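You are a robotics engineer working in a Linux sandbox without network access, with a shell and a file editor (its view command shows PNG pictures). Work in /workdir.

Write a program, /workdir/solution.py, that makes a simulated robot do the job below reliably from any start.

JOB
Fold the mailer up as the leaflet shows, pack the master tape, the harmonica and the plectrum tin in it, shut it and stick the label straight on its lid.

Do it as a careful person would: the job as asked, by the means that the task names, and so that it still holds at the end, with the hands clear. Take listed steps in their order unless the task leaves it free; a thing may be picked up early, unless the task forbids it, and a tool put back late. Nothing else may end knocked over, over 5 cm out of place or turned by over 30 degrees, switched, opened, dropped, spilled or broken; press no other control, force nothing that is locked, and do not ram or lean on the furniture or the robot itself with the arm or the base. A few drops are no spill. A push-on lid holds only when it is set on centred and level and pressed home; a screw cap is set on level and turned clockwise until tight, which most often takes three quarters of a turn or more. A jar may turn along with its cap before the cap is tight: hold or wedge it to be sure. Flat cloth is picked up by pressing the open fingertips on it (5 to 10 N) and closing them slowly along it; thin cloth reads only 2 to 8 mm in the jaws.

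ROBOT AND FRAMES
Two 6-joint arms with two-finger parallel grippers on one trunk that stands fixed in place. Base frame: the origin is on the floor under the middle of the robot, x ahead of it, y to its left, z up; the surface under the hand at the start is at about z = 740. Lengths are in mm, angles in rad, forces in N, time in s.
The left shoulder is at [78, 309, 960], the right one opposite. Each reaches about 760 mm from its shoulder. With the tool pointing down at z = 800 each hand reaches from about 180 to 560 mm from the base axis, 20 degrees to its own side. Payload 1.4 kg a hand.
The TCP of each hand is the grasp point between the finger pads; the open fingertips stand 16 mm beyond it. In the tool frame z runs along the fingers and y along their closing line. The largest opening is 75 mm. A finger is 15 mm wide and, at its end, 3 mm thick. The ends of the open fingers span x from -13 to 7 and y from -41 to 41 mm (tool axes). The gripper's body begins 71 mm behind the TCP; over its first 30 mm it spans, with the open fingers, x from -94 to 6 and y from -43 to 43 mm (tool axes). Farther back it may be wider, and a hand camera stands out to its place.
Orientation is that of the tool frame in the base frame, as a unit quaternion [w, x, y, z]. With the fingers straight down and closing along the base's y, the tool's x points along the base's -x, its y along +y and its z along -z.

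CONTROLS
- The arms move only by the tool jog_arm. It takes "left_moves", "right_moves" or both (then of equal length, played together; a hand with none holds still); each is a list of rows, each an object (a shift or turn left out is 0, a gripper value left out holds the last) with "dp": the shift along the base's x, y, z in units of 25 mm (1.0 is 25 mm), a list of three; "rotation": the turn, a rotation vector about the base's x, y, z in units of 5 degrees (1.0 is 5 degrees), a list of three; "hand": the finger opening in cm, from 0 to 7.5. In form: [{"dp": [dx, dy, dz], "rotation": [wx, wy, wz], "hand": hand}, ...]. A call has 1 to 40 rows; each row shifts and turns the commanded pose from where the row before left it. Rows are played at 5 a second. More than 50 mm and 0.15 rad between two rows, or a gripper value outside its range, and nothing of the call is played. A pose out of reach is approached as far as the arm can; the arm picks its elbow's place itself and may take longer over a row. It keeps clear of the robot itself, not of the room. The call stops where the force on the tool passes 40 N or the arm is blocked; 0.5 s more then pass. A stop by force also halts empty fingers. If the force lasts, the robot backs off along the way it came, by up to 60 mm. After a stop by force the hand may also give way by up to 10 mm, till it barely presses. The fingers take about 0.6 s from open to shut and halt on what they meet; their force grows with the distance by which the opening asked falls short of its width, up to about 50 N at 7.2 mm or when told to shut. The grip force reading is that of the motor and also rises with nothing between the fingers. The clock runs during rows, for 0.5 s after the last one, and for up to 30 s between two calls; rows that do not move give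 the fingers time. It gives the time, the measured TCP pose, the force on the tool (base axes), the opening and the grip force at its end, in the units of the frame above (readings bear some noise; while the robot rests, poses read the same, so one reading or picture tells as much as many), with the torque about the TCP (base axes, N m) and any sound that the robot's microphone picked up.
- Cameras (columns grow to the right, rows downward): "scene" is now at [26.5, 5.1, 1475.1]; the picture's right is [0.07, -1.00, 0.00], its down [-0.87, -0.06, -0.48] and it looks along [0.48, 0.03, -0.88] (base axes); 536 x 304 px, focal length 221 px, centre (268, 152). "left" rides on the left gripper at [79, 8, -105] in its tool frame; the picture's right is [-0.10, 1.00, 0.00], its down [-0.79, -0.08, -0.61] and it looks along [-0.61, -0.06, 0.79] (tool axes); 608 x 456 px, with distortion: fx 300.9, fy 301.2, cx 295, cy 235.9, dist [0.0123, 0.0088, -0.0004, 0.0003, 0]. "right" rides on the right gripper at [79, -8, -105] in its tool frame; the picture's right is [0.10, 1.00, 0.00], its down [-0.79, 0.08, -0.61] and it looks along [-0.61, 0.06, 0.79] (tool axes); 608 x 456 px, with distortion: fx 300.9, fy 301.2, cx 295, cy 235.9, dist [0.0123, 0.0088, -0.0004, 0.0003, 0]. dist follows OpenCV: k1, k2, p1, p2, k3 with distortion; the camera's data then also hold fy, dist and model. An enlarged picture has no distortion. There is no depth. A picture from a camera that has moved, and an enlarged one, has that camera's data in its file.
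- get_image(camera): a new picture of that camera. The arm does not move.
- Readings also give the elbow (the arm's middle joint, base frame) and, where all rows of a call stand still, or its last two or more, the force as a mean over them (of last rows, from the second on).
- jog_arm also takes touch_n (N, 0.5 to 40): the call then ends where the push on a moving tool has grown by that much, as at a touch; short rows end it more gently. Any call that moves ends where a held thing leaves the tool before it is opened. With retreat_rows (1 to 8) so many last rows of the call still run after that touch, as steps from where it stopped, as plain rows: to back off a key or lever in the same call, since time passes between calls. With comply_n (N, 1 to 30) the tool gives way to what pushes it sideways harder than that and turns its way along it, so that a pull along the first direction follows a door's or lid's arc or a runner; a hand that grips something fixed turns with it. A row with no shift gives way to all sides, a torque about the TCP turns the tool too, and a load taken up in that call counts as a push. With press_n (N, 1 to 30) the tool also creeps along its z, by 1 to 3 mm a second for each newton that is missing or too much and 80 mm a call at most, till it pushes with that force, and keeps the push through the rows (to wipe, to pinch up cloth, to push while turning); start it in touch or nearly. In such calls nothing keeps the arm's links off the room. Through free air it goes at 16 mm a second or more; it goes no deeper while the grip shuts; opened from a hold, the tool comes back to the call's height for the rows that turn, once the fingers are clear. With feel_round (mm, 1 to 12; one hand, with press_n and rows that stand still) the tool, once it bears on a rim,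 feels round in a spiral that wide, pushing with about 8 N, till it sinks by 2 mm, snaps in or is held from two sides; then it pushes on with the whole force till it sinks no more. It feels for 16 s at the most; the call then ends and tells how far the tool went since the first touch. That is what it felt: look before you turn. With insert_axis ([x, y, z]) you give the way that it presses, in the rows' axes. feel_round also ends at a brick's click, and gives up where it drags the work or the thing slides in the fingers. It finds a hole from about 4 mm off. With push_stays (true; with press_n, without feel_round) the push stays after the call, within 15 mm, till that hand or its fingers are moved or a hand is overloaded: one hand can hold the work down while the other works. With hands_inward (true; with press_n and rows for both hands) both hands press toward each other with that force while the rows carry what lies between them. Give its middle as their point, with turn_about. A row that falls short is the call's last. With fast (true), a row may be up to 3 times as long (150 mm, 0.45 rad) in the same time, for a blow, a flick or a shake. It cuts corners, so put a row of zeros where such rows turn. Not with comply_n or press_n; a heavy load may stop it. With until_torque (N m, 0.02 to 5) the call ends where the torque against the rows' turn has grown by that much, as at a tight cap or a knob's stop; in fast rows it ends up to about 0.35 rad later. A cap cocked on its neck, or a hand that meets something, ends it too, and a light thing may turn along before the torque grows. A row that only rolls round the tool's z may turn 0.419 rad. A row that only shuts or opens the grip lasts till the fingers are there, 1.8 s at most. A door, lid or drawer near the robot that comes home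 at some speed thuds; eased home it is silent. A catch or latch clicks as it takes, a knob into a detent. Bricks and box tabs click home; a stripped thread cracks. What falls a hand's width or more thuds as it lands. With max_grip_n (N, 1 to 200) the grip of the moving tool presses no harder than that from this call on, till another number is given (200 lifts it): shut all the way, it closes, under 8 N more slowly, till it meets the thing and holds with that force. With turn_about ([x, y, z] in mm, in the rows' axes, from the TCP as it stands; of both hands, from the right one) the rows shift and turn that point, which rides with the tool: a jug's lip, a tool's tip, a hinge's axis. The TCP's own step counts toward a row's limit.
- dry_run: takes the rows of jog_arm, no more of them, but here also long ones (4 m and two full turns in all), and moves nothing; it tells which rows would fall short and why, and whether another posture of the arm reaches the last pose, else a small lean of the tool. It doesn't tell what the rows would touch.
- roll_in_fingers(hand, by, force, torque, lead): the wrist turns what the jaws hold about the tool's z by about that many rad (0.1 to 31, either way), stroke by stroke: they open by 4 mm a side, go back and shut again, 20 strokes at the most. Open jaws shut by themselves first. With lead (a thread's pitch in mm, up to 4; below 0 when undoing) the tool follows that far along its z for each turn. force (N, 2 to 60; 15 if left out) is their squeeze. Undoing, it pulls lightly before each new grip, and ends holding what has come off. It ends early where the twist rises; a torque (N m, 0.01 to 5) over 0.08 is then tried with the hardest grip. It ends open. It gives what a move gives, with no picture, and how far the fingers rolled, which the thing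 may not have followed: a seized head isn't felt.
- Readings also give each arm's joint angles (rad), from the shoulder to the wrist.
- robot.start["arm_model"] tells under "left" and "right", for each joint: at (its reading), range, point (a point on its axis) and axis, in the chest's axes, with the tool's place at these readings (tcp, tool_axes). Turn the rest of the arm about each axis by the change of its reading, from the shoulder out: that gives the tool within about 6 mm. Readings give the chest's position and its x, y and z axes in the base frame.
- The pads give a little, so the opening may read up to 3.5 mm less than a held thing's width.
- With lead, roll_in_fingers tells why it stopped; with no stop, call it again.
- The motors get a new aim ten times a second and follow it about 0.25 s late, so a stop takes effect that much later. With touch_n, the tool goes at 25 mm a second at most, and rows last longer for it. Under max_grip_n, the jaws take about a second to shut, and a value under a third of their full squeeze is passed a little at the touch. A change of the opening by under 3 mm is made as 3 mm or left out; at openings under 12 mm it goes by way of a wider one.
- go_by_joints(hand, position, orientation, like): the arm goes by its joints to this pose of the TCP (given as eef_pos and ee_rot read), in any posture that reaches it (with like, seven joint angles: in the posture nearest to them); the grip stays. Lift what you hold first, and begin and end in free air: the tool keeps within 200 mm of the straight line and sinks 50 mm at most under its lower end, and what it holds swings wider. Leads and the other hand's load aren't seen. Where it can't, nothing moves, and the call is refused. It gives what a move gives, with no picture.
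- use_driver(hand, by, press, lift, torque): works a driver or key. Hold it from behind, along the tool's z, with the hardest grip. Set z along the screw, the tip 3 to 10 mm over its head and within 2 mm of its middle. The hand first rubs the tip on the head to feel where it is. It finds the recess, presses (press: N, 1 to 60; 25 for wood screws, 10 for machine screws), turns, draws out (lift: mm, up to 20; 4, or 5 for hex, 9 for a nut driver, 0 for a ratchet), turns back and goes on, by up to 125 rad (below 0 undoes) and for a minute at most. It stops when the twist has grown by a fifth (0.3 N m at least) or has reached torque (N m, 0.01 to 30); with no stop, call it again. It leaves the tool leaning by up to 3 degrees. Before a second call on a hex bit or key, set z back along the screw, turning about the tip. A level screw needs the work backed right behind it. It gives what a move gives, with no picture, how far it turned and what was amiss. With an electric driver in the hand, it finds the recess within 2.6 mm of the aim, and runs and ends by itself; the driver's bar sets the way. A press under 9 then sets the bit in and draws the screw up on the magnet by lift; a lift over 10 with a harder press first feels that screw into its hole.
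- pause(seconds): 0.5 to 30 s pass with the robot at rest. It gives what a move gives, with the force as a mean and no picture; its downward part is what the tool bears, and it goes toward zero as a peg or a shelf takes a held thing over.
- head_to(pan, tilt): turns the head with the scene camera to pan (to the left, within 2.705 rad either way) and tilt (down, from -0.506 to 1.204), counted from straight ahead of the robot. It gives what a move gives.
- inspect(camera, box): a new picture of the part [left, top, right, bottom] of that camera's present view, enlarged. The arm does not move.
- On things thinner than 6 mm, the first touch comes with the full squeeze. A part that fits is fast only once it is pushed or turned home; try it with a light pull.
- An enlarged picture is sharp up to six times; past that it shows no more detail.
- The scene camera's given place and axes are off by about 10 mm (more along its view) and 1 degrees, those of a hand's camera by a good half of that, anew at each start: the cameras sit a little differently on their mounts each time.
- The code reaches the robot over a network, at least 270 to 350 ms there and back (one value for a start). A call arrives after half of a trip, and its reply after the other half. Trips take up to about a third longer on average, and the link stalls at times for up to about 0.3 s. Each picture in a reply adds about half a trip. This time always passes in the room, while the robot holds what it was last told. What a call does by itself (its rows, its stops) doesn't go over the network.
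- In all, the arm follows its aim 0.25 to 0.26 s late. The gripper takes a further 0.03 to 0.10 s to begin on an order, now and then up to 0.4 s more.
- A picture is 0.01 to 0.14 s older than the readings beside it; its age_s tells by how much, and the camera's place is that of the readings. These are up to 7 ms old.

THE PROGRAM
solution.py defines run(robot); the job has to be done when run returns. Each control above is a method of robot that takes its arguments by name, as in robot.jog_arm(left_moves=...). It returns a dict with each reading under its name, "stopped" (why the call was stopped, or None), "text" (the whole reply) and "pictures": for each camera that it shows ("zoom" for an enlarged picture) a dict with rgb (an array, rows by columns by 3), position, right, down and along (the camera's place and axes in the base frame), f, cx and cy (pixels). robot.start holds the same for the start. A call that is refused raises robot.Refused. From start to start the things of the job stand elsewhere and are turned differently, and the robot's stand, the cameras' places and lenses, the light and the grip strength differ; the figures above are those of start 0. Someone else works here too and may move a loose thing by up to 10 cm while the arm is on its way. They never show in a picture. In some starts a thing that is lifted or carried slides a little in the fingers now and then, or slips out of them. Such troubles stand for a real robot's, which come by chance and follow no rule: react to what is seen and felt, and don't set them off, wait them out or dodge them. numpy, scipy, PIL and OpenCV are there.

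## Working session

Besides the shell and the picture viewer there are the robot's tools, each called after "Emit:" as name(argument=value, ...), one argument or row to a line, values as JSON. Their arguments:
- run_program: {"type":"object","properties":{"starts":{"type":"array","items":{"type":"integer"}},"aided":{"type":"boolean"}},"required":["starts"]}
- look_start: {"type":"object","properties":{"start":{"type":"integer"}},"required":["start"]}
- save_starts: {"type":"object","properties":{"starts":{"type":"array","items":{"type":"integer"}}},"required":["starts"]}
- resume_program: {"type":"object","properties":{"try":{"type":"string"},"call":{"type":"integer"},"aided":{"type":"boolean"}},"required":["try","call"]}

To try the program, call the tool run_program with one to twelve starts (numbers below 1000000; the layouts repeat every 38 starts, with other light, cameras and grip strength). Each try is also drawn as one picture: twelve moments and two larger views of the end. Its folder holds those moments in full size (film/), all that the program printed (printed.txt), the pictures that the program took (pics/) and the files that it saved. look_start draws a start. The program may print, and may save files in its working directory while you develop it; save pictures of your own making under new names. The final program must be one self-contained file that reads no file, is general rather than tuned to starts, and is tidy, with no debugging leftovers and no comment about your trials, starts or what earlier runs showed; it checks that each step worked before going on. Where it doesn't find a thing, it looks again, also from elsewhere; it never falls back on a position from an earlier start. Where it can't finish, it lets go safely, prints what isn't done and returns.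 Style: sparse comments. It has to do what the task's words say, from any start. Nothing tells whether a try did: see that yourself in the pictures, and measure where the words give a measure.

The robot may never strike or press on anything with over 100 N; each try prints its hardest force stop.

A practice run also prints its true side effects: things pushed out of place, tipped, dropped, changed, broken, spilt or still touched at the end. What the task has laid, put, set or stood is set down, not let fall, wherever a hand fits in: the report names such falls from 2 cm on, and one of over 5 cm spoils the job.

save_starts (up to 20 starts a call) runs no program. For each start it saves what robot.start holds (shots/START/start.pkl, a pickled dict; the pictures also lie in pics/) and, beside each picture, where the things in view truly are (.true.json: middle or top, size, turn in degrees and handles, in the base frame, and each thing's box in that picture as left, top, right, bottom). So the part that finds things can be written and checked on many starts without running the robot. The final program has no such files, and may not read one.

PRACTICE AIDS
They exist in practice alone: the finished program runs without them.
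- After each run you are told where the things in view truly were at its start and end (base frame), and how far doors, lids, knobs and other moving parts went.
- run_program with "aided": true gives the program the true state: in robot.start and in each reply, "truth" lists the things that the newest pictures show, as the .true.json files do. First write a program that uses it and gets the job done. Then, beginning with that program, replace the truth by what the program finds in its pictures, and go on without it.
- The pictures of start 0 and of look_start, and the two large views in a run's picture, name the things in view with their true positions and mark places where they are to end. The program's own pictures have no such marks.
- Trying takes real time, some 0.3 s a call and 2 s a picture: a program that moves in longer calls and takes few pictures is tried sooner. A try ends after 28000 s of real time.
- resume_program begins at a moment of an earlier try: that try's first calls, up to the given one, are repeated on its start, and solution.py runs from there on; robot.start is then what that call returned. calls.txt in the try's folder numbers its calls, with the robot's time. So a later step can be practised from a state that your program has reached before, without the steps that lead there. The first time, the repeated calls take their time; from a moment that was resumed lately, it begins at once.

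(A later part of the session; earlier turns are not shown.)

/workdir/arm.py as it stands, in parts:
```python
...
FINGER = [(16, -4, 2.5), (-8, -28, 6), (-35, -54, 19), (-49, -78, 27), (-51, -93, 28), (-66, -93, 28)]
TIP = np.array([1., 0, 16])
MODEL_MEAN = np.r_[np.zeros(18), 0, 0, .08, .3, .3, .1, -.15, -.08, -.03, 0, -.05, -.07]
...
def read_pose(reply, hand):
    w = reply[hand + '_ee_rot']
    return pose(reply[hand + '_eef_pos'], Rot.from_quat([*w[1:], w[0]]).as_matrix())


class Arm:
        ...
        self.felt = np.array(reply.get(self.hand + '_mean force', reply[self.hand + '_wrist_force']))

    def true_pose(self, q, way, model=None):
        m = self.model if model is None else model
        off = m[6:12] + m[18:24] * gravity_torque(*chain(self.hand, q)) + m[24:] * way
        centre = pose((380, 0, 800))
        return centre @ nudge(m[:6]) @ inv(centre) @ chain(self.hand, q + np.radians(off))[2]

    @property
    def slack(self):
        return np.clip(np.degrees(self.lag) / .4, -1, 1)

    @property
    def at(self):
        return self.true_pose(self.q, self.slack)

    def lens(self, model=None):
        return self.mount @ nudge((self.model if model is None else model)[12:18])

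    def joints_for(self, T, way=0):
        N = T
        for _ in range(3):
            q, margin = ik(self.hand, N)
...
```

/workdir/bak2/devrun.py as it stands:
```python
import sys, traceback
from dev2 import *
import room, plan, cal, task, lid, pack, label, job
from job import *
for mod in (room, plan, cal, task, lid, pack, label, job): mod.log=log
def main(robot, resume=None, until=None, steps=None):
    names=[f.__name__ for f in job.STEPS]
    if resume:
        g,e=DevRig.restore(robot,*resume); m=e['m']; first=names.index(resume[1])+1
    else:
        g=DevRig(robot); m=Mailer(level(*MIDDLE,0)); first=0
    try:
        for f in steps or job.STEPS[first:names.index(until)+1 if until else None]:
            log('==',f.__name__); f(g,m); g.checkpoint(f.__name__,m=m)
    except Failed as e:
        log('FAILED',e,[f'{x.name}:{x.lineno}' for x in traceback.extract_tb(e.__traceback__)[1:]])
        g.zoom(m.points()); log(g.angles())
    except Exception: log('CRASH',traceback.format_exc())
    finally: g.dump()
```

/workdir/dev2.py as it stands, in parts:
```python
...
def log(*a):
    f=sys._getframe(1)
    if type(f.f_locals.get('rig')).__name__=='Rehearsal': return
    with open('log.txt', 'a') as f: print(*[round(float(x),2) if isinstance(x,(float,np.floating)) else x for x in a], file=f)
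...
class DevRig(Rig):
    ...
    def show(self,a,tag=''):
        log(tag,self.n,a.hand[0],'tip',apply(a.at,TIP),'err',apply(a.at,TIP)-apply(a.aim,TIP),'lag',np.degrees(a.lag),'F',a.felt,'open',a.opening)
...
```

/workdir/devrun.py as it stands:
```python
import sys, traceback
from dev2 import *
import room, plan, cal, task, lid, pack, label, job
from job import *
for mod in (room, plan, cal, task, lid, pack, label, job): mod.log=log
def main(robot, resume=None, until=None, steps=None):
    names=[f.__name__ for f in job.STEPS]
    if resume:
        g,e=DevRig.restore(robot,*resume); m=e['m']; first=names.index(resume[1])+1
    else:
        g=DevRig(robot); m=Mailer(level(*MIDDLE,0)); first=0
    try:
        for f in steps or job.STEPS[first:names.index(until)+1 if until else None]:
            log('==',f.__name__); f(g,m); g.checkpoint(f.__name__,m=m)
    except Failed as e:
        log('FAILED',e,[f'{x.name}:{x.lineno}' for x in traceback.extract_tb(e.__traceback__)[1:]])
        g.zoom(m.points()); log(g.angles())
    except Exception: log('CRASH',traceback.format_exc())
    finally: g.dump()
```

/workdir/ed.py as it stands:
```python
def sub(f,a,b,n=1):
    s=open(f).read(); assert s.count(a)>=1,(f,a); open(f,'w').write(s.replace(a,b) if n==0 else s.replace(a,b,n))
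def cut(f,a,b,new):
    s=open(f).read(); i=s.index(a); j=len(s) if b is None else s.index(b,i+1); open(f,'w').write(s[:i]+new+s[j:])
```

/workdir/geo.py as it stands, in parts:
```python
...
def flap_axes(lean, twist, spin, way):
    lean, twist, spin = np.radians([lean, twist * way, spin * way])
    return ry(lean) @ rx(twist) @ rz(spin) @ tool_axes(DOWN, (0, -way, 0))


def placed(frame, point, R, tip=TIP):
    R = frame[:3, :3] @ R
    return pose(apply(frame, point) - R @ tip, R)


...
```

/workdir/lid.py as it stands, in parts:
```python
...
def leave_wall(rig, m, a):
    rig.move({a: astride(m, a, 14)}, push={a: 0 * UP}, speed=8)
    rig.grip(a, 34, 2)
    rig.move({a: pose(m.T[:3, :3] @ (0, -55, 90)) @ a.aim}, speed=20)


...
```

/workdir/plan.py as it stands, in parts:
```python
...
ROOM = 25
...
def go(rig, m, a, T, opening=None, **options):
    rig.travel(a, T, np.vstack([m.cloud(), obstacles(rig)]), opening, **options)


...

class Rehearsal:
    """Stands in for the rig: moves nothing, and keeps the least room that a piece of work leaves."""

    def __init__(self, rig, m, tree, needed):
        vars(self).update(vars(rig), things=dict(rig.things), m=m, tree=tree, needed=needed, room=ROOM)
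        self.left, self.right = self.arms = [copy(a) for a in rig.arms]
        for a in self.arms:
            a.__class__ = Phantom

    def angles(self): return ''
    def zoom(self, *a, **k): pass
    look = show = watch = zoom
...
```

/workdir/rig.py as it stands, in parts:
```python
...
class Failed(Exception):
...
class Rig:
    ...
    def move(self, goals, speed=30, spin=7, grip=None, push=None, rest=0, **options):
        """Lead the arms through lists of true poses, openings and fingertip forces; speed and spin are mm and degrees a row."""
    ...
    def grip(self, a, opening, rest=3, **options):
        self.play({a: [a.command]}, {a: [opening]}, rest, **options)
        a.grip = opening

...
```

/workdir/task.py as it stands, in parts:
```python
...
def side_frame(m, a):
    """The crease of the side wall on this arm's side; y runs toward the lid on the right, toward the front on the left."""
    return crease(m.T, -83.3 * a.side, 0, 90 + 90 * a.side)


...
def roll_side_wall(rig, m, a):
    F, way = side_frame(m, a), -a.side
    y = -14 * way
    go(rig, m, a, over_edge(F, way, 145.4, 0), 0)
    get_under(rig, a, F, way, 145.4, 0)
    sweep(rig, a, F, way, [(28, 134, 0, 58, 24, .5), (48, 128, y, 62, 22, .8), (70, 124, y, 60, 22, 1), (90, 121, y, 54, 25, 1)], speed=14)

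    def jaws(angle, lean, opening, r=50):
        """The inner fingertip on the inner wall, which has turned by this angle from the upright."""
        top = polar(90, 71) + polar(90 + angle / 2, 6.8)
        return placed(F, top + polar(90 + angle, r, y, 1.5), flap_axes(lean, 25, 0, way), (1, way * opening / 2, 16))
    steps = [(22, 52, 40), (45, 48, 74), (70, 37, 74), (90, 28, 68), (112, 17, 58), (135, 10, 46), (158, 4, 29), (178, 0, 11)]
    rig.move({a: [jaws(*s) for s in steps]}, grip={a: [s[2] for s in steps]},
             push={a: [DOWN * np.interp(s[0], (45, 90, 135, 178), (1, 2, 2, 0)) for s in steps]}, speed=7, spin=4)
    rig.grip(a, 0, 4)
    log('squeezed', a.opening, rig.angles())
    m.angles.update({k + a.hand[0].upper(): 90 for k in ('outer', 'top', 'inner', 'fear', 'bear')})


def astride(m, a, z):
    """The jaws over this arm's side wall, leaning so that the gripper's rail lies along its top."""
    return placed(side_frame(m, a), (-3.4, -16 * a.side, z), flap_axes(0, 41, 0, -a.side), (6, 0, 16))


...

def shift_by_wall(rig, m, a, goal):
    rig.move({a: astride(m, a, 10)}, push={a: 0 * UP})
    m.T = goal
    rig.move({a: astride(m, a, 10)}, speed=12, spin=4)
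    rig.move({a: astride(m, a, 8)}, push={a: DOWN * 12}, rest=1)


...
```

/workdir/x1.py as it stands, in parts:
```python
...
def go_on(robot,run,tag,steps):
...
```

```bash
cd /workdir; cat > x3.py <<'E'
from x1 import *
RAIL=np.array([6,0,-66.])
def ast(m,a,z,lean=0): return placed(side_frame(m, a), (-3.4, -16 * a.side, z), flap_axes(lean, 41, 0, -a.side), (6, 0, 16))
def press(rig,m):
    L,a=rig.arms
    rig.move({a: astride(m, a, 12)}, push={a: DOWN*2}, rest=1)
    a.contact=RAIL
    rig.grip(a, 0, 2, max_grip_n=3)
    for f,lean in ((12,0),(12,-4),(12,-8),(16,-8),(16,-4),(16,4),(16,-6),(16,0)):
        rig.move({a: ast(m, a, 9,lean)}, push={a: DOWN*f}, speed=5, rest=3)
        rig.show(a,(f,lean)); log(np.array(gap(a.command,read_pose(rig.reply,'right'))),rig.clicks,rig.angles())
        if rig.clicks: break
E
cat > solution.py <<'E'
import sys; sys.path.insert(0,'/workdir')
from x3 import *
def run(robot): go_on(robot,'071_start5','roll',[press])
E
```

```text
(no output)
```

Emit:
resume_program(
  try="071_start5",
  call=239,
  aided=true,
)

```text
start 5: the program ran to its end; ended at 602 s after 6 calls; force stops 0; side effects: post box is still touched; post box right side is still touched; post box right inner is still touched; post box right roll is still touched; picture: runs/073_start5/film.png
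truly, at the start (base frame, mm): mailer middle [508.0, -2.0, 741.0], turned 41.0 degrees; master tape middle [489.0, -476.0, 752.0], turned -19.0 degrees; mailer inside top [506.0, 1.0, 743.0], turned 41.0 degrees; harmonica middle [525.0, -387.0, 753.0], turned -26.0 degrees; plectrum tin middle [558.0, -307.0, 752.0], turned -16.0 degrees; label middle [523.0, 390.0, 815.0], turned -116.0 degrees; mailer left lid wing middle [315.0, 72.0, 741.0], turned to 0.0 degrees (shut 90.0, open 0.0); mailer left back ear middle [369.0, -2.0, 741.0], turned to 0.0 degrees (shut 90.0, open 0.0); mailer lid middle [389.0, 136.0, 741.0], turned to -0.0 degrees (shut 90.0, open 0.0); mailer tuck flap middle [332.0, 202.0, 741.0], turned to -0.0 degrees (shut 90.0, open 0.0); mailer back wall middle [448.0, 68.0, 741.0], turned to -0.0 degrees (shut 90.0, open 0.0); mailer left wall top middle [389.0, -105.0, 741.0], turned to 0.0 degrees (shut 90.0, open 0.0); mailer left outer wall middle [418.0, -80.0, 741.0], turned to -0.0 degrees (shut 90.0, open 0.0); mailer left inner wall middle [360.0, -130.0, 741.0], turned to 0.0 degrees (shut 90.0, open 0.0); mailer right lid wing middle [464.0, 200.0, 741.0], turned to 0.0 degrees (shut 90.0, open 0.0); mailer right back ear middle [529.0, 135.0, 741.0], turned to 0.0 degrees (shut 90.0, open 0.0)
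truly, at the end (base frame, mm): mailer middle [426.0, 56.0, 741.0], turned -91.0 degrees; mailer inside top [430.0, 56.0, 743.0], turned -91.0 degrees; plectrum tin middle [558.0, -307.0, 752.0], turned -16.0 degrees; mailer right outer wall middle [424.0, -27.0, 777.0], turned to 90.4 degrees (shut 90.0, open 0.0); mailer right inner wall middle [424.0, -20.0, 779.0], turned to 100.6 degrees (shut 90.0, open 0.0); mailer right back ear middle [459.0, -25.0, 778.0], turned to 90.1 degrees (shut 90.0, open 0.0); mailer right front ear middle [388.0, -23.0, 778.0], turned to 90.1 degrees (shut 90.0, open 0.0); mailer right wall top middle [424.0, -23.0, 813.0], turned to 79.6 degrees (shut 90.0, open 0.0); mailer left outer wall middle [429.0, 175.0, 742.0], turned to 0.0 degrees (shut 90.0, open 0.0); mailer left front ear middle [368.0, 163.0, 775.0], turned to -0.6 degrees (shut 90.0, open 0.0); mailer front wall middle [365.0, 58.0, 776.0], turned to 83.2 degrees (shut 90.0, open 0.0); mailer left back ear middle [489.0, 160.0, 775.0], turned to -0.7 degrees (shut 90.0, open 0.0); mailer back wall middle [486.0, 55.0, 777.0], turned to 83.2 degrees (shut 90.0, open 0.0); mailer left wall top middle [430.0, 214.0, 742.0], turned to -0.0 degrees (shut 90.0, open 0.0); mailer right lid wing middle [495.0, -44.0, 866.0], turned to 0.2 degrees (shut 90.0, open 0.0); mailer left inner wall middle [431.0, 252.0, 742.0], turned to 0.0 degrees (shut 90.0, open 0.0)
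truly, parts that move: mailer left lid wing turns from 90 (shut) to 0 (open) degrees: 0 at the start, 0 to 0 on the way, 0 at the end; mailer left back ear turns from 90 (shut) to 0 (open) degrees: 0 at the start, -0.7 to 0 on the way, -0.7 at the end; mailer lid turns from 90 (shut) to 0 (open) degrees: -0 at the start, -0 to -0 on the way, -0 at the end; mailer tuck flap turns from 90 (shut) to 0 (open) degrees: -0 at the start, -0 to -0 on the way, -0 at the end; mailer back wall turns from 90 (shut) to 0 (open) degrees: -0 at the start, -0 to 83.2 on the way, 83.2 at the end; mailer left wall top turns from 90 (shut) to 0 (open) degrees: 0 at the start, 0 to 0 on the way, -0 at the end; mailer left outer wall turns from 90 (shut) to 0 (open) degrees: -0 at the start, -0 to -0 on the way, 0 at the end; mailer left inner wall turns from 90 (shut) to 0 (open) degrees: 0 at the start, 0 to 0 on the way, 0 at the end
```

```bash
cd /workdir; grep -v ^travel runs/073_start5/log.txt | sed -E 's/ (fearL|bearL|lid|tuck|wing.)=[-0-9.]+//g' | cut -c1-220
```

```text
== press
(12, 0) 242 r tip [440.6 -43.4 752.1] err [-3.6 -0.2 -1.7] lag [-0.6  4.1  1.8  2.7 -0.2 -0.9] F [-4.5 -0.3 13.2] open 9.2
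[57.6  9.1] 0 back=82.6 front=83.0 bearR=89.5 fearR=89.5 innerR=107.1 outerR=89.8 topR=73.1
(12, -4) 243 r tip [440.1 -43.6 752. ] err [-4.1 -0.6 -1.8] lag [ 0.1  4.2  1.3  3.4 -0.1 -1.1] F [-4.4 -2.6 13.5] open 10.2
[55.8  9.5] 0 back=82.7 front=83.0 bearR=90.0 fearR=89.8 innerR=103.7 outerR=90.2 topR=76.5
(12, -8) 244 r tip [440.3 -45.3 752. ] err [-3.9 -2.5 -1.8] lag [ 0.5  4.4  1.1  2.7 -0.3 -1.3] F [-3.6 -4.5 13.8] open 13.8
[52.1  8.9] 0 back=83.0 front=83.1 bearR=90.1 fearR=90.1 innerR=101.1 outerR=90.4 topR=79.2
  TEXT 245 heard: click, click
(16, -8) 245 r tip [440.2 -45.5 751.4] err [-4.1 -2.8 -2.3] lag [ 0.5  5.3  1.9  2.3 -1.  -1. ] F [-3.1 -3.6 17.2] open 14.2
[64.8 10.2] 2 back=83.2 front=83.2 bearR=90.1 fearR=90.1 innerR=100.7 outerR=90.4 topR=79.6
CHECKPOINT press call 245 t 602.0
```

```bash
cd /workdir; python3 - <<'E'
from ed import *
cut('task.py','def astride','def shift_by_wall','''def astride(m, a, z, lean=0):
    """The jaws over this arm's side wall, tilted so that the gripper's rail comes down on its top."""
    return placed(side_frame(m, a), (-3.4, -16 * a.side, z), flap_axes(lean, 41, 0, -a.side), (6, 0, 16))


def latch_side_wall(rig, m, a):
    """Squeeze the wall together, then press its top flat and rock the hand until both tabs have clicked."""
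    def latched():
        return rig.clicks >= m.clicks + 2
    for _ in range(3):
        rig.grip(a, 25, 2)
        rig.move({a: astride(m, a, 22)}, push={a: 0 * UP}, speed=8, rest=1)
        rig.grip(a, 0, 4)
        rig.grip(a, 0, 2, max_grip_n=3)
        a.contact = RAIL
        rig.move({a: astride(m, a, 14)}, push={a: DOWN * 6}, speed=5)
        for lean in (0, -4, -8, -8) * 3:
            rig.move({a: astride(m, a, 9, lean)}, push={a: DOWN * 18}, speed=5, rest=3)
            log('latch', lean, a.opening, rig.clicks - m.clicks, rig.angles())
            if latched():
                break
        rig.move({a: astride(m, a, 9)}, push={a: DOWN * 12}, grip={a: 0}, rest=3, max_grip_n=200)
        if latched():
            m.angles.update(front=86, back=86)
            return
    raise Failed('the %s wall did not click home' % a.hand)


''')
sub('task.py',"""    y = -14 * way
    go(rig, m, a, over_edge""","""    y, m.clicks = -14 * way, rig.clicks
    go(rig, m, a, over_edge""")
sub('task.py',"""    rig.move({a: astride(m, a, 8)}, push={a: DOWN * 12}, rest=1)""","""    rig.move({a: astride(m, a, 9)}, push={a: DOWN * 16}, rest=1)""")
sub('task.py',"""    rig.move({a: astride(m, a, 10)}, push={a: 0 * UP})
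    m.T = goal
    rig.move({a: astride(m, a, 10)}, speed""","""    rig.move({a: astride(m, a, 11)}, push={a: 0 * UP})
    m.T = goal
    rig.move({a: astride(m, a, 11)}, speed""")
sub('lid.py',"""    rig.move({a: astride(m, a, 14)}, push={a: 0 * UP}, speed=8)
""","""    rig.move({a: astride(m, a, 14)}, push={a: 0 * UP}, speed=8)
    a.contact = TIP
""")
sub('arm.py',"TIP = np.array([1., 0, 16])","TIP, RAIL = np.array([1., 0, 16]), np.array([6., 0, -66])")
sub('plan.py',"class Rehearsal:","class Rehearsal:")
sub('plan.py',"""    def angles(self): return ''
""","""    @property
    def clicks(self):
        self.heard += 2
        return self.heard

    def angles(self): return ''
""")
sub('plan.py',"needed=needed, room=ROOM)","needed=needed, room=ROOM, heard=0)")
E
cat > solution.py <<'E'
import sys; sys.path.insert(0,'/workdir')
from devrun import *
def run(robot): main(robot)
E
cat p1.py; timeout 300 python3 p1.py 5 2>&1 | tail
```

```text
from c3 import *
import time,sys
import room, plan, cal, task, lid, pack, label, job
from job import *
for mod in (room, cal, task, lid, pack, label, job): mod.log=lambda *a:0
plan.log=print
def scene(s):
    g,v=start_view(s); survey(g,v); t=layout(s); g.truth={}
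    if len(g.things['leaflet'])<2000: g.things['leaflet']=np.vstack([g.things['leaflet'],filled(block((800,801),(-200,200),(740,1100)))])
    a=np.array(t['master tape']['centre']); h=np.array(t['harmonica']['centre'])
    p=t.get('purple post tray'); note_tray(g,level(*p['centre'][:2],p['yaw']-90*(p['size'][0]>200),748) if p else level(*h[:2],np.degrees(np.arctan2(*(a-h)[1::-1]))+90,748))
    note_label(g,level(*t['label']['centre'][:2],t['label']['yaw'],815))
    return g,Mailer(level(*t['mailer']['centre'][:2],t['mailer']['yaw'])),t
FULL=lambda n:{k+n:90 for k in ('outer','top','inner','fear','bear')}
if __name__=='__main__':
  for s in map(int,sys.argv[1:]):
    g,m,t=scene(s); t0=time.time(); o=[]
    plan.log=lambda *a:o.append(f'{a[2].round().astype(int)} {a[3]:.0f} r{a[5]:.0f}' if a[0]=='place' else f'({a[1]}/{a[2]} {a[5]:.0f} {a[6]:.0f} {a[7]:.0f})')
    goal,_=place_for(g,m,places(408,71,179),fold_back_wall); worst=99; tree=cKDTree(obstacles(g))
    for _ in range(9):
        if gap(goal,m.T)[0]<1 and gap(goal,m.T)[1]<1: break
        path=slide_path(g,m,goal); end,poses=press_spots(g,m,path)
        for T in path[:len(poses[g.left])-1]: m.T=T; worst=min(worst,tree.query(m.cloud())[0].min())
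    o.append(f'w{worst:.0f}')
    print(s,' | '.join(o),'%.0fs'%(time.time()-t0),flush=True)
5 [393  91] 179 r25 | (6/17 14 13 271) | (6/11 14 13 214) | (5/6 20 15 290) | (2/2 18 24 328) | w23 2s
```

Emit:
run_program(
  starts=[0,1,3,5,8,9,11,12,14,20,21,26],
  aided=true,
)

```text
start 0: the program ran to its end; ended at 151 s after 76 calls; force stops 0; side effects: post box front is still touched; post box right dust is still touched; picture: runs/074_start0/film.png
truly, at the start (base frame, mm): mailer middle [412.0, 32.0, 741.0], turned -125.0 degrees; master tape middle [385.0, -328.0, 752.0], turned -75.0 degrees; mailer inside top [415.0, 30.0, 743.0], turned -125.0 degrees; harmonica middle [478.0, -308.0, 753.0], turned -82.0 degrees; plectrum tin middle [563.0, -289.0, 752.0], turned -72.0 degrees; label middle [466.0, 350.0, 815.0], turned -84.0 degrees; label feeder middle [504.0, 354.0, 777.0], turned -84.0 degrees; mailer left front ear middle [398.0, 171.0, 741.0], turned to -0.0 degrees (shut 90.0, open 0.0); purple post tray middle [470.0, -309.0, 746.0], turned -78.0 degrees; mailer left inner wall middle [524.0, 194.0, 741.0], turned to 0.0 degrees (shut 90.0, open 0.0); mailer left wall top middle [502.0, 162.0, 741.0], turned to 0.0 degrees (shut 90.0, open 0.0); mailer front wall middle [337.0, 85.0, 741.0], turned to 0.0 degrees (shut 90.0, open 0.0); mailer left outer wall middle [480.0, 130.0, 741.0], turned to -0.0 degrees (shut 90.0, open 0.0); mailer right inner wall middle [300.0, -129.0, 741.0], turned to 0.0 degrees (shut 90.0, open 0.0)
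truly, at the end (base frame, mm): mailer middle [357.0, 114.0, 742.0], turned -169.0 degrees; master tape middle [385.0, -328.0, 752.0], turned -75.0 degrees; mailer inside top [357.0, 110.0, 743.0], turned -169.0 degrees; harmonica middle [478.0, -308.0, 753.0], turned -82.0 degrees; plectrum tin middle [563.0, -289.0, 752.0], turned -72.0 degrees; label middle [466.0, 350.0, 815.0], turned -84.0 degrees; mailer right lid wing middle [294.0, -84.0, 741.0], turned to -0.0 degrees (shut 90.0, open 0.0); mailer front wall middle [340.0, 204.0, 741.0], turned to 0.0 degrees (shut 90.0, open 0.0); mailer right front ear middle [237.0, 183.0, 742.0], turned to 0.7 degrees (shut 90.0, open 0.0); mailer lid middle [391.0, -66.0, 741.0], turned to 0.0 degrees (shut 90.0, open 0.0); mailer right back ear middle [270.0, 5.0, 742.0], turned to 0.2 degrees (shut 90.0, open 0.0); mailer tuck flap middle [407.0, -151.0, 742.0], turned to 0.3 degrees (shut 90.0, open 0.0); mailer right outer wall middle [240.0, 91.0, 742.0], turned to 0.0 degrees (shut 90.0, open 0.0); mailer back wall middle [374.0, 23.0, 741.0], turned to -0.0 degrees (shut 90.0, open 0.0); mailer left front ear middle [443.0, 222.0, 742.0], turned to 0.1 degrees (shut 90.0, open 0.0); mailer right wall top middle [202.0, 84.0, 742.0], turned to -0.0 degrees (shut 90.0, open 0.0)
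truly, parts that move: mailer left front ear turns from 90 (shut) to 0 (open) degrees: -0 at the start, -0 to 0.1 on the way, 0.1 at the end; mailer left inner wall turns from 90 (shut) to 0 (open) degrees: 0 at the start, 0 to 0 on the way, 0 at the end; mailer left wall top turns from 90 (shut) to 0 (open) degrees: 0 at the start, 0 to 0 on the way, 0 at the end; mailer front wall turns from 90 (shut) to 0 (open) degrees: 0 at the start, 0 to 0 on the way, 0 at the end; mailer left outer wall turns from 90 (shut) to 0 (open) degrees: -0 at the start, -0 to -0 on the way, 0 at the end; mailer right inner wall turns from 90 (shut) to 0 (open) degrees: 0 at the start, 0 to 0 on the way, 0 at the end; mailer right wall top turns from 90 (shut) to 0 (open) degrees: 0 at the start, 0 to 0 on the way, -0 at the end; mailer right back ear turns from 90 (shut) to 0 (open) degrees: 0 at the start, 0 to 0.2 on the way, 0.2 at the end

start 1: the program ran to its end; ended at 595 s after 228 calls; force stops 0; side effects: none; picture: runs/074_start1/film.png
truly, at the start (base frame, mm): mailer middle [523.0, 64.0, 741.0], turned 143.0 degrees; master tape middle [421.0, -339.0, 752.0], turned -113.0 degrees; mailer inside top [521.0, 61.0, 743.0], turned 143.0 degrees; harmonica middle [507.0, -382.0, 753.0], turned -121.0 degrees; plectrum tin middle [585.0, -420.0, 752.0], turned -110.0 degrees; label middle [532.0, 345.0, 815.0], turned -90.0 degrees; mailer tuck flap middle [361.0, -151.0, 741.0], turned to -0.0 degrees (shut 90.0, open 0.0); mailer lid middle [413.0, -82.0, 741.0], turned to -0.0 degrees (shut 90.0, open 0.0); mailer left lid wing middle [492.0, -141.0, 741.0], turned to 0.0 degrees (shut 90.0, open 0.0); mailer right lid wing middle [335.0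, -22.0, 741.0], turned to 0.0 degrees (shut 90.0, open 0.0); mailer back wall middle [468.0, -10.0, 741.0], turned to -0.0 degrees (shut 90.0, open 0.0); purple post tray middle [500.0, -378.0, 746.0], turned -116.0 degrees; mailer left back ear middle [552.0, -72.0, 741.0], turned to 0.0 degrees (shut 90.0, open 0.0); mailer right inner wall middle [366.0, 182.0, 741.0], turned to 0.0 degrees (shut 90.0, open 0.0); mailer right back ear middle [384.0, 55.0, 741.0], turned to 0.0 degrees (shut 90.0, open 0.0); label feeder middle [570.0, 345.0, 777.0], turned -90.0 degrees
truly, at the end (base frame, mm): mailer middle [387.0, -59.0, 741.0], turned -97.0 degrees; master tape middle [421.0, -339.0, 752.0], turned -113.0 degrees; mailer inside top [391.0, -60.0, 743.0], turned -97.0 degrees; harmonica middle [507.0, -382.0, 753.0], turned -121.0 degrees; plectrum tin middle [585.0, -420.0, 752.0], turned -110.0 degrees; label middle [532.0, 345.0, 815.0], turned -90.0 degrees; mailer right wall top middle [377.0, -139.0, 813.0], turned to 78.8 degrees (shut 90.0, open 0.0); mailer right front ear middle [345.0, -135.0, 776.0], turned to 89.5 degrees (shut 90.0, open 0.0); mailer right inner wall middle [377.0, -135.0, 779.0], turned to 100.5 degrees (shut 90.0, open 0.0); mailer right outer wall middle [377.0, -142.0, 777.0], turned to 89.7 degrees (shut 90.0, open 0.0); mailer left wall top middle [398.0, 20.0, 813.0], turned to 82.4 degrees (shut 90.0, open 0.0); mailer left front ear middle [366.0, 24.0, 776.0], turned to 89.5 degrees (shut 90.0, open 0.0); mailer left inner wall middle [397.0, 16.0, 778.0], turned to 97.0 degrees (shut 90.0, open 0.0); mailer right lid wing middle [434.0, -165.0, 867.0], turned to 0.0 degrees (shut 90.0, open 0.0); mailer left outer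 wall middle [398.0, 23.0, 777.0], turned to 89.7 degrees (shut 90.0, open 0.0); mailer left lid wing middle [459.0, 30.0, 867.0], turned to 0.1 degrees (shut 90.0, open 0.0)
truly, parts that move: mailer tuck flap turns from 90 (shut) to 0 (open) degrees: -0 at the start, -1.2 to 3.6 on the way, -1.1 at the end; mailer lid turns from 90 (shut) to 0 (open) degrees: -0 at the start, -7.2 to 12.2 on the way, -1 at the end; mailer left lid wing turns from 90 (shut) to 0 (open) degrees: 0 at the start, 0 to 0.1 on the way, 0.1 at the end; mailer right lid wing turns from 90 (shut) to 0 (open) degrees: 0 at the start, 0 to 0.1 on the way, 0 at the end; mailer back wall turns from 90 (shut) to 0 (open) degrees: -0 at the start, -0 to 140.7 on the way, 88.9 at the end; mailer left back ear turns from 90 (shut) to 0 (open) degrees: 0 at the start, -11.6 to 160.8 on the way, 89.5 at the end; mailer right inner wall turns from 90 (shut) to 0 (open) degrees: 0 at the start, 0 to 111.7 on the way, 100.5 at the end; mailer right back ear turns from 90 (shut) to 0 (open) degrees: 0 at the start, -11.6 to 147.6 on the way, 89.5 at the end

start 3: the program ran to its end; ended at 118 s after 62 calls; force stops 0; side effects: none; picture: runs/074_start3/film.png
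truly, at the start (base frame, mm): mailer middle [357.0, 145.0, 741.0], turned -119.0 degrees; master tape middle [324.0, -187.0, 752.0], turned -171.0 degrees; mailer inside top [360.0, 143.0, 743.0], turned -119.0 degrees; harmonica middle [335.0, -283.0, 753.0], turned -178.0 degrees; plectrum tin middle [344.0, -369.0, 752.0], turned -168.0 degrees; label middle [421.0, 443.0, 815.0], turned -91.0 degrees; mailer front wall middle [277.0, 190.0, 741.0], turned to 0.0 degrees (shut 90.0, open 0.0); mailer left front ear middle [330.0, 281.0, 741.0], turned to -0.0 degrees (shut 90.0, open 0.0); mailer left outer wall middle [415.0, 248.0, 741.0], turned to -0.0 degrees (shut 90.0, open 0.0); mailer left wall top middle [434.0, 282.0, 741.0], turned to 0.0 degrees (shut 90.0, open 0.0); mailer back wall middle [437.0, 99.0, 741.0], turned to -0.0 degrees (shut 90.0, open 0.0); mailer left back ear middle [487.0, 192.0, 741.0], turned to 0.0 degrees (shut 90.0, open 0.0); mailer right front ear middle [226.0, 98.0, 741.0], turned to -0.0 degrees (shut 90.0, open 0.0); mailer right outer wall middle [298.0, 41.0, 741.0], turned to -0.0 degrees (shut 90.0, open 0.0); mailer left inner wall middle [453.0, 315.0, 741.0], turned to 0.0 degrees (shut 90.0, open 0.0); mailer right inner wall middle [261.0, -26.0, 741.0], turned to 0.0 degrees (shut 90.0, open 0.0)
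truly, at the end (base frame, mm): mailer middle [357.0, 145.0, 741.0], turned -119.0 degrees; master tape middle [324.0, -187.0, 752.0], turned -171.0 degrees; mailer inside top [360.0, 143.0, 743.0], turned -119.0 degrees; harmonica middle [335.0, -283.0, 753.0], turned -178.0 degrees; plectrum tin middle [344.0, -369.0, 752.0], turned -168.0 degrees; label middle [421.0, 443.0, 815.0], turned -91.0 degrees; mailer front wall middle [277.0, 190.0, 741.0], turned to 0.0 degrees (shut 90.0, open 0.0); mailer tuck flap middle [591.0, 12.0, 741.0], turned to -0.0 degrees (shut 90.0, open 0.0); mailer lid middle [516.0, 55.0, 741.0], turned to -0.0 degrees (shut 90.0, open 0.0); mailer right front ear middle [226.0, 98.0, 741.0], turned to -0.0 degrees (shut 90.0, open 0.0); mailer right lid wing middle [467.0, -31.0, 741.0], turned to 0.0 degrees (shut 90.0, open 0.0); mailer left front ear middle [330.0, 281.0, 741.0], turned to -0.0 degrees (shut 90.0, open 0.0); mailer right outer wall middle [298.0, 41.0, 741.0], turned to -0.0 degrees (shut 90.0, open 0.0); mailer left lid wing middle [564.0, 141.0, 741.0], turned to 0.0 degrees (shut 90.0, open 0.0); mailer right wall top middle [279.0, 7.0, 741.0], turned to 0.0 degrees (shut 90.0, open 0.0); mailer back wall middle [437.0, 99.0, 741.0], turned to -0.0 degrees (shut 90.0, open 0.0)
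truly, parts that move: mailer front wall turns from 90 (shut) to 0 (open) degrees: 0 at the start, 0 to 0 on the way, 0 at the end; mailer left front ear turns from 90 (shut) to 0 (open) degrees: -0 at the start, -0 to -0 on the way, -0 at the end; mailer left outer wall turns from 90 (shut) to 0 (open) degrees: -0 at the start, -0 to -0 on the way, -0 at the end; mailer left wall top turns from 90 (shut) to 0 (open) degrees: 0 at the start, 0 to 0 on the way, 0 at the end; mailer back wall turns from 90 (shut) to 0 (open) degrees: -0 at the start, -0 to -0 on the way, -0 at the end; mailer left back ear turns from 90 (shut) to 0 (open) degrees: 0 at the start, 0 to 0 on the way, 0 at the end; mailer right front ear turns from 90 (shut) to 0 (open) degrees: -0 at the start, -0 to -0 on the way, -0 at the end; mailer right outer wall turns from 90 (shut) to 0 (open) degrees: -0 at the start, -0 to -0 on the way, -0 at the end

start 5: the program ran to its end; ended at 1108 s after 442 calls; force stops 0; side effects: none; picture: runs/074_start5/film.png
truly, at the start (base frame, mm): mailer middle [508.0, -2.0, 741.0], turned 41.0 degrees; master tape middle [489.0, -476.0, 752.0], turned -19.0 degrees; mailer inside top [506.0, 1.0, 743.0], turned 41.0 degrees; harmonica middle [525.0, -387.0, 753.0], turned -26.0 degrees; plectrum tin middle [558.0, -307.0, 752.0], turned -16.0 degrees; label middle [523.0, 390.0, 815.0], turned -116.0 degrees; mailer left lid wing middle [315.0, 72.0, 741.0], turned to 0.0 degrees (shut 90.0, open 0.0); mailer left back ear middle [369.0, -2.0, 741.0], turned to 0.0 degrees (shut 90.0, open 0.0); mailer lid middle [389.0, 136.0, 741.0], turned to -0.0 degrees (shut 90.0, open 0.0); mailer tuck flap middle [332.0, 202.0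, 741.0], turned to -0.0 degrees (shut 90.0, open 0.0); mailer back wall middle [448.0, 68.0, 741.0], turned to -0.0 degrees (shut 90.0, open 0.0); mailer left wall top middle [389.0, -105.0, 741.0], turned to 0.0 degrees (shut 90.0, open 0.0); mailer left outer wall middle [418.0, -80.0, 741.0], turned to -0.0 degrees (shut 90.0, open 0.0); mailer left inner wall middle [360.0, -130.0, 741.0], turned to 0.0 degrees (shut 90.0, open 0.0); mailer right lid wing middle [464.0, 200.0, 741.0], turned to 0.0 degrees (shut 90.0, open 0.0); mailer right back ear middle [529.0, 135.0, 741.0], turned to 0.0 degrees (shut 90.0, open 0.0)
truly, at the end (base frame, mm): label middle [395.0, -58.0, 812.0], turned -97.0 degrees; mailer right wall top middle [387.0, -118.0, 813.0], turned to 78.6 degrees (shut 90.0, open 0.0); mailer right outer wall middle [386.0, -122.0, 777.0], turned to 89.7 degrees (shut 90.0, open 0.0); mailer right inner wall middle [387.0, -115.0, 779.0], turned to 100.8 degrees (shut 90.0, open 0.0); mailer right lid wing middle [390.0, -109.0, 784.0], turned to 92.4 degrees (shut 90.0, open 0.0); mailer lid middle [397.0, -39.0, 810.0], turned to 91.5 degrees (shut 90.0, open 0.0); mailer front wall middle [341.0, -32.0, 777.0], turned to 89.4 degrees (shut 90.0, open 0.0); mailer tuck flap middle [344.0, -32.0, 776.0], turned to 88.2 degrees (shut 90.0, open 0.0); mailer left wall top middle [407.0, 41.0, 813.0], turned to 82.8 degrees (shut 90.0, open 0.0); mailer back wall middle [452.0, -46.0, 777.0], turned to 90.9 degrees (shut 90.0, open 0.0); mailer left outer wall middle [408.0, 44.0, 777.0], turned to 89.7 degrees (shut 90.0, open 0.0); mailer left inner wall middle [407.0, 37.0, 778.0], turned to 96.6 degrees (shut 90.0, open 0.0); mailer left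 lid wing middle [408.0, 30.0, 784.0], turned to 94.4 degrees (shut 90.0, open 0.0); label feeder middle [558.0, 373.0, 777.0], turned -116.0 degrees; purple post tray middle [522.0, -395.0, 746.0], turned -22.0 degrees
truly, parts that move: mailer left lid wing turns from 90 (shut) to 0 (open) degrees: 0 at the start, -1.2 to 162.4 on the way, 94.4 at the end; mailer left back ear turns from 90 (shut) to 0 (open) degrees: 0 at the start, -10.3 to 162.4 on the way, 89.5 at the end; mailer lid turns from 90 (shut) to 0 (open) degrees: -0 at the start, -8.6 to 91.5 on the way, 91.5 at the end; mailer tuck flap turns from 90 (shut) to 0 (open) degrees: -0 at the start, -1.3 to 115.9 on the way, 88.2 at the end; mailer back wall turns from 90 (shut) to 0 (open) degrees: -0 at the start, -0.1 to 140.1 on the way, 90.9 at the end; mailer left wall top turns from 90 (shut) to 0 (open) degrees: 0 at the start, -0.1 to 93.8 on the way, 82.8 at the end; mailer left outer wall turns from 90 (shut) to 0 (open) degrees: -0 at the start, -0 to 90 on the way, 89.7 at the end; mailer left inner wall turns from 90 (shut) to 0 (open) degrees: 0 at the start, 0 to 110.5 on the way, 96.6 at the end

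start 8: the program ran to its end; ended at 685 s after 264 calls; force stops 0; side effects: none; picture: runs/074_start8/film.png
truly, at the start (base frame, mm): mailer middle [535.0, -99.0, 741.0], turned 33.0 degrees; master tape middle [584.0, -497.0, 752.0], turned 52.0 degrees; mailer inside top [532.0, -96.0, 743.0], turned 33.0 degrees; harmonica middle [512.0, -434.0, 753.0], turned 45.0 degrees; plectrum tin middle [447.0, -376.0, 752.0], turned 55.0 degrees; label middle [527.0, 312.0, 815.0], turned -125.0 degrees; mailer left lid wing middle [353.0, 1.0, 741.0], turned to 0.0 degrees (shut 90.0, open 0.0); mailer left back ear middle [397.0, -80.0, 741.0], turned to 0.0 degrees (shut 90.0, open 0.0); mailer tuck flap middle [389.0, 127.0, 741.0], turned to -0.0 degrees (shut 90.0, open 0.0); mailer lid middle [436.0, 54.0, 741.0], turned to -0.0 degrees (shut 90.0, open 0.0); mailer back wall middle [485.0, -22.0, 741.0], turned to -0.0 degrees (shut 90.0, open 0.0); mailer left wall top middle [402.0, -185.0, 741.0], turned to 0.0 degrees (shut 90.0, open 0.0); mailer left inner wall middle [370.0, -205.0, 741.0], turned to 0.0 degrees (shut 90.0, open 0.0); mailer left outer wall middle [434.0, -164.0, 741.0], turned to -0.0 degrees (shut 90.0, open 0.0); mailer right lid wing middle [519.0, 107.0, 741.0], turned to 0.0 degrees (shut 90.0, open 0.0); mailer right back ear middle [574.0, 34.0, 741.0], turned to 0.0 degrees (shut 90.0, open 0.0)
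truly, at the end (base frame, mm): mailer middle [393.0, -78.0, 741.0], turned -100.0 degrees; master tape middle [584.0, -497.0, 752.0], turned 52.0 degrees; mailer inside top [396.0, -79.0, 743.0], turned -100.0 degrees; harmonica middle [512.0, -434.0, 753.0], turned 45.0 degrees; plectrum tin middle [447.0, -376.0, 752.0], turned 55.0 degrees; label middle [527.0, 312.0, 815.0], turned -125.0 degrees; mailer right wall top middle [378.0, -157.0, 813.0], turned to 80.9 degrees (shut 90.0, open 0.0); mailer left wall top middle [407.0, 1.0, 813.0], turned to 82.4 degrees (shut 90.0, open 0.0); mailer right front ear middle [347.0, -151.0, 776.0], turned to 89.5 degrees (shut 90.0, open 0.0); mailer right inner wall middle [379.0, -153.0, 779.0], turned to 98.4 degrees (shut 90.0, open 0.0); mailer right outer wall middle [378.0, -160.0, 777.0], turned to 89.7 degrees (shut 90.0, open 0.0); mailer left front ear middle [375.0, 6.0, 776.0], turned to 89.5 degrees (shut 90.0, open 0.0); mailer left inner wall middle [406.0, -3.0, 778.0], turned to 96.9 degrees (shut 90.0, open 0.0); mailer left outer wall middle [407.0, 4.0, 777.0], turned to 89.7 degrees (shut 90.0, open 0.0); mailer right lid wing middle [434.0, -185.0, 867.0], turned to 0.2 degrees (shut 90.0, open 0.0); mailer left lid wing middle [468.0, 8.0, 867.0], turned to -0.0 degrees (shut 90.0, open 0.0)
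truly, parts that move: mailer left lid wing turns from 90 (shut) to 0 (open) degrees: 0 at the start, 0 to 0.3 on the way, -0 at the end; mailer left back ear turns from 90 (shut) to 0 (open) degrees: 0 at the start, -12.1 to 169.1 on the way, 89.5 at the end; mailer tuck flap turns from 90 (shut) to 0 (open) degrees: -0 at the start, -1.2 to 3.7 on the way, -1.1 at the end; mailer lid turns from 90 (shut) to 0 (open) degrees: -0 at the start, -8.3 to 11.6 on the way, -1 at the end; mailer back wall turns from 90 (shut) to 0 (open) degrees: -0 at the start, -0 to 141 on the way, 89 at the end; mailer left wall top turns from 90 (shut) to 0 (open) degrees: 0 at the start, -0.2 to 98.1 on the way, 82.4 at the end; mailer left inner wall turns from 90 (shut) to 0 (open) degrees: 0 at the start, 0 to 106.6 on the way, 96.9 at the end; mailer left outer wall turns from 90 (shut) to 0 (open) degrees: -0 at the start, -0 to 90 on the way, 89.7 at the end

start 9: the program ran to its end; ended at 119 s after 62 calls; force stops 0; side effects: post box left front ear is still touched; post box right inner is still touched; picture: runs/074_start9/film.png
truly, at the start (base frame, mm): mailer middle [386.0, 60.0, 741.0], turned -91.0 degrees; master tape middle [389.0, -382.0, 752.0], turned -97.0 degrees; mailer inside top [390.0, 60.0, 743.0], turned -91.0 degrees; harmonica middle [484.0, -398.0, 753.0], turned -104.0 degrees; plectrum tin middle [570.0, -413.0, 752.0], turned -94.0 degrees; label middle [417.0, 382.0, 815.0], turned -91.0 degrees; mailer front wall middle [294.0, 61.0, 741.0], turned to 0.0 degrees (shut 90.0, open 0.0); mailer right inner wall middle [383.0, -136.0, 741.0], turned to 0.0 degrees (shut 90.0, open 0.0); mailer left front ear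 middle [297.0, 167.0, 741.0], turned to -0.0 degrees (shut 90.0, open 0.0); mailer right wall top middle [384.0, -98.0, 741.0], turned to 0.0 degrees (shut 90.0, open 0.0); mailer right front ear middle [294.0, -44.0, 741.0], turned to -0.0 degrees (shut 90.0, open 0.0); mailer right outer wall middle [384.0, -59.0, 741.0], turned to -0.0 degrees (shut 90.0, open 0.0); mailer left outer wall middle [388.0, 179.0, 741.0], turned to -0.0 degrees (shut 90.0, open 0.0); mailer left wall top middle [388.0, 218.0, 741.0], turned to 0.0 degrees (shut 90.0, open 0.0); mailer right back ear middle [475.0, -46.0, 741.0], turned to 0.0 degrees (shut 90.0, open 0.0); mailer back wall middle [478.0, 59.0, 741.0], turned to -0.0 degrees (shut 90.0, open 0.0)
truly, at the end (base frame, mm): mailer middle [380.0, 70.0, 742.0], turned -107.0 degrees; master tape middle [389.0, -382.0, 752.0], turned -97.0 degrees; mailer inside top [384.0, 69.0, 743.0], turned -107.0 degrees; harmonica middle [484.0, -398.0, 753.0], turned -104.0 degrees; plectrum tin middle [570.0, -413.0, 752.0], turned -94.0 degrees; label middle [417.0, 382.0, 815.0], turned -91.0 degrees; mailer left front ear middle [323.0, 196.0, 741.0], turned to -0.0 degrees (shut 90.0, open 0.0); mailer right inner wall middle [325.0, -118.0, 741.0], turned to 0.1 degrees (shut 90.0, open 0.0); mailer right wall top middle [335.0, -82.0, 741.0], turned to -0.1 degrees (shut 90.0, open 0.0); mailer left outer wall middle [414.0, 184.0, 742.0], turned to 0.1 degrees (shut 90.0, open 0.0); mailer right outer wall middle [346.0, -44.0, 742.0], turned to -0.0 degrees (shut 90.0, open 0.0); mailer front wall middle [293.0, 96.0, 741.0], turned to 0.0 degrees (shut 90.0, open 0.0); mailer left wall top middle [425.0, 221.0, 742.0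], turned to -0.0 degrees (shut 90.0, open 0.0); mailer right front ear middle [264.0, -5.0, 742.0], turned to 0.0 degrees (shut 90.0, open 0.0); mailer left inner wall middle [436.0, 258.0, 742.0], turned to -0.0 degrees (shut 90.0, open 0.0); mailer right back ear middle [437.0, -57.0, 742.0], turned to 0.0 degrees (shut 90.0, open 0.0)
truly, parts that move: mailer front wall turns from 90 (shut) to 0 (open) degrees: 0 at the start, 0 to 0 on the way, 0 at the end; mailer right inner wall turns from 90 (shut) to 0 (open) degrees: 0 at the start, 0 to 0.2 on the way, 0.1 at the end; mailer left front ear turns from 90 (shut) to 0 (open) degrees: -0 at the start, -0 to -0 on the way, -0 at the end; mailer right wall top turns from 90 (shut) to 0 (open) degrees: 0 at the start, -0.1 to 0 on the way, -0.1 at the end; mailer right front ear turns from 90 (shut) to 0 (open) degrees: -0 at the start, -0 to -0 on the way, 0 at the end; mailer right outer wall turns from 90 (shut) to 0 (open) degrees: -0 at the start, -0.1 to -0 on the way, -0 at the end; mailer left outer wall turns from 90 (shut) to 0 (open) degrees: -0 at the start, -0 to 0.1 on the way, 0.1 at the end; mailer left wall top turns from 90 (shut) to 0 (open) degrees: 0 at the start, 0 to 0 on the way, -0 at the end

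start 11: the program ran to its end; ended at 896 s after 343 calls; force stops 0; side effects: none; picture: runs/074_start11/film.png
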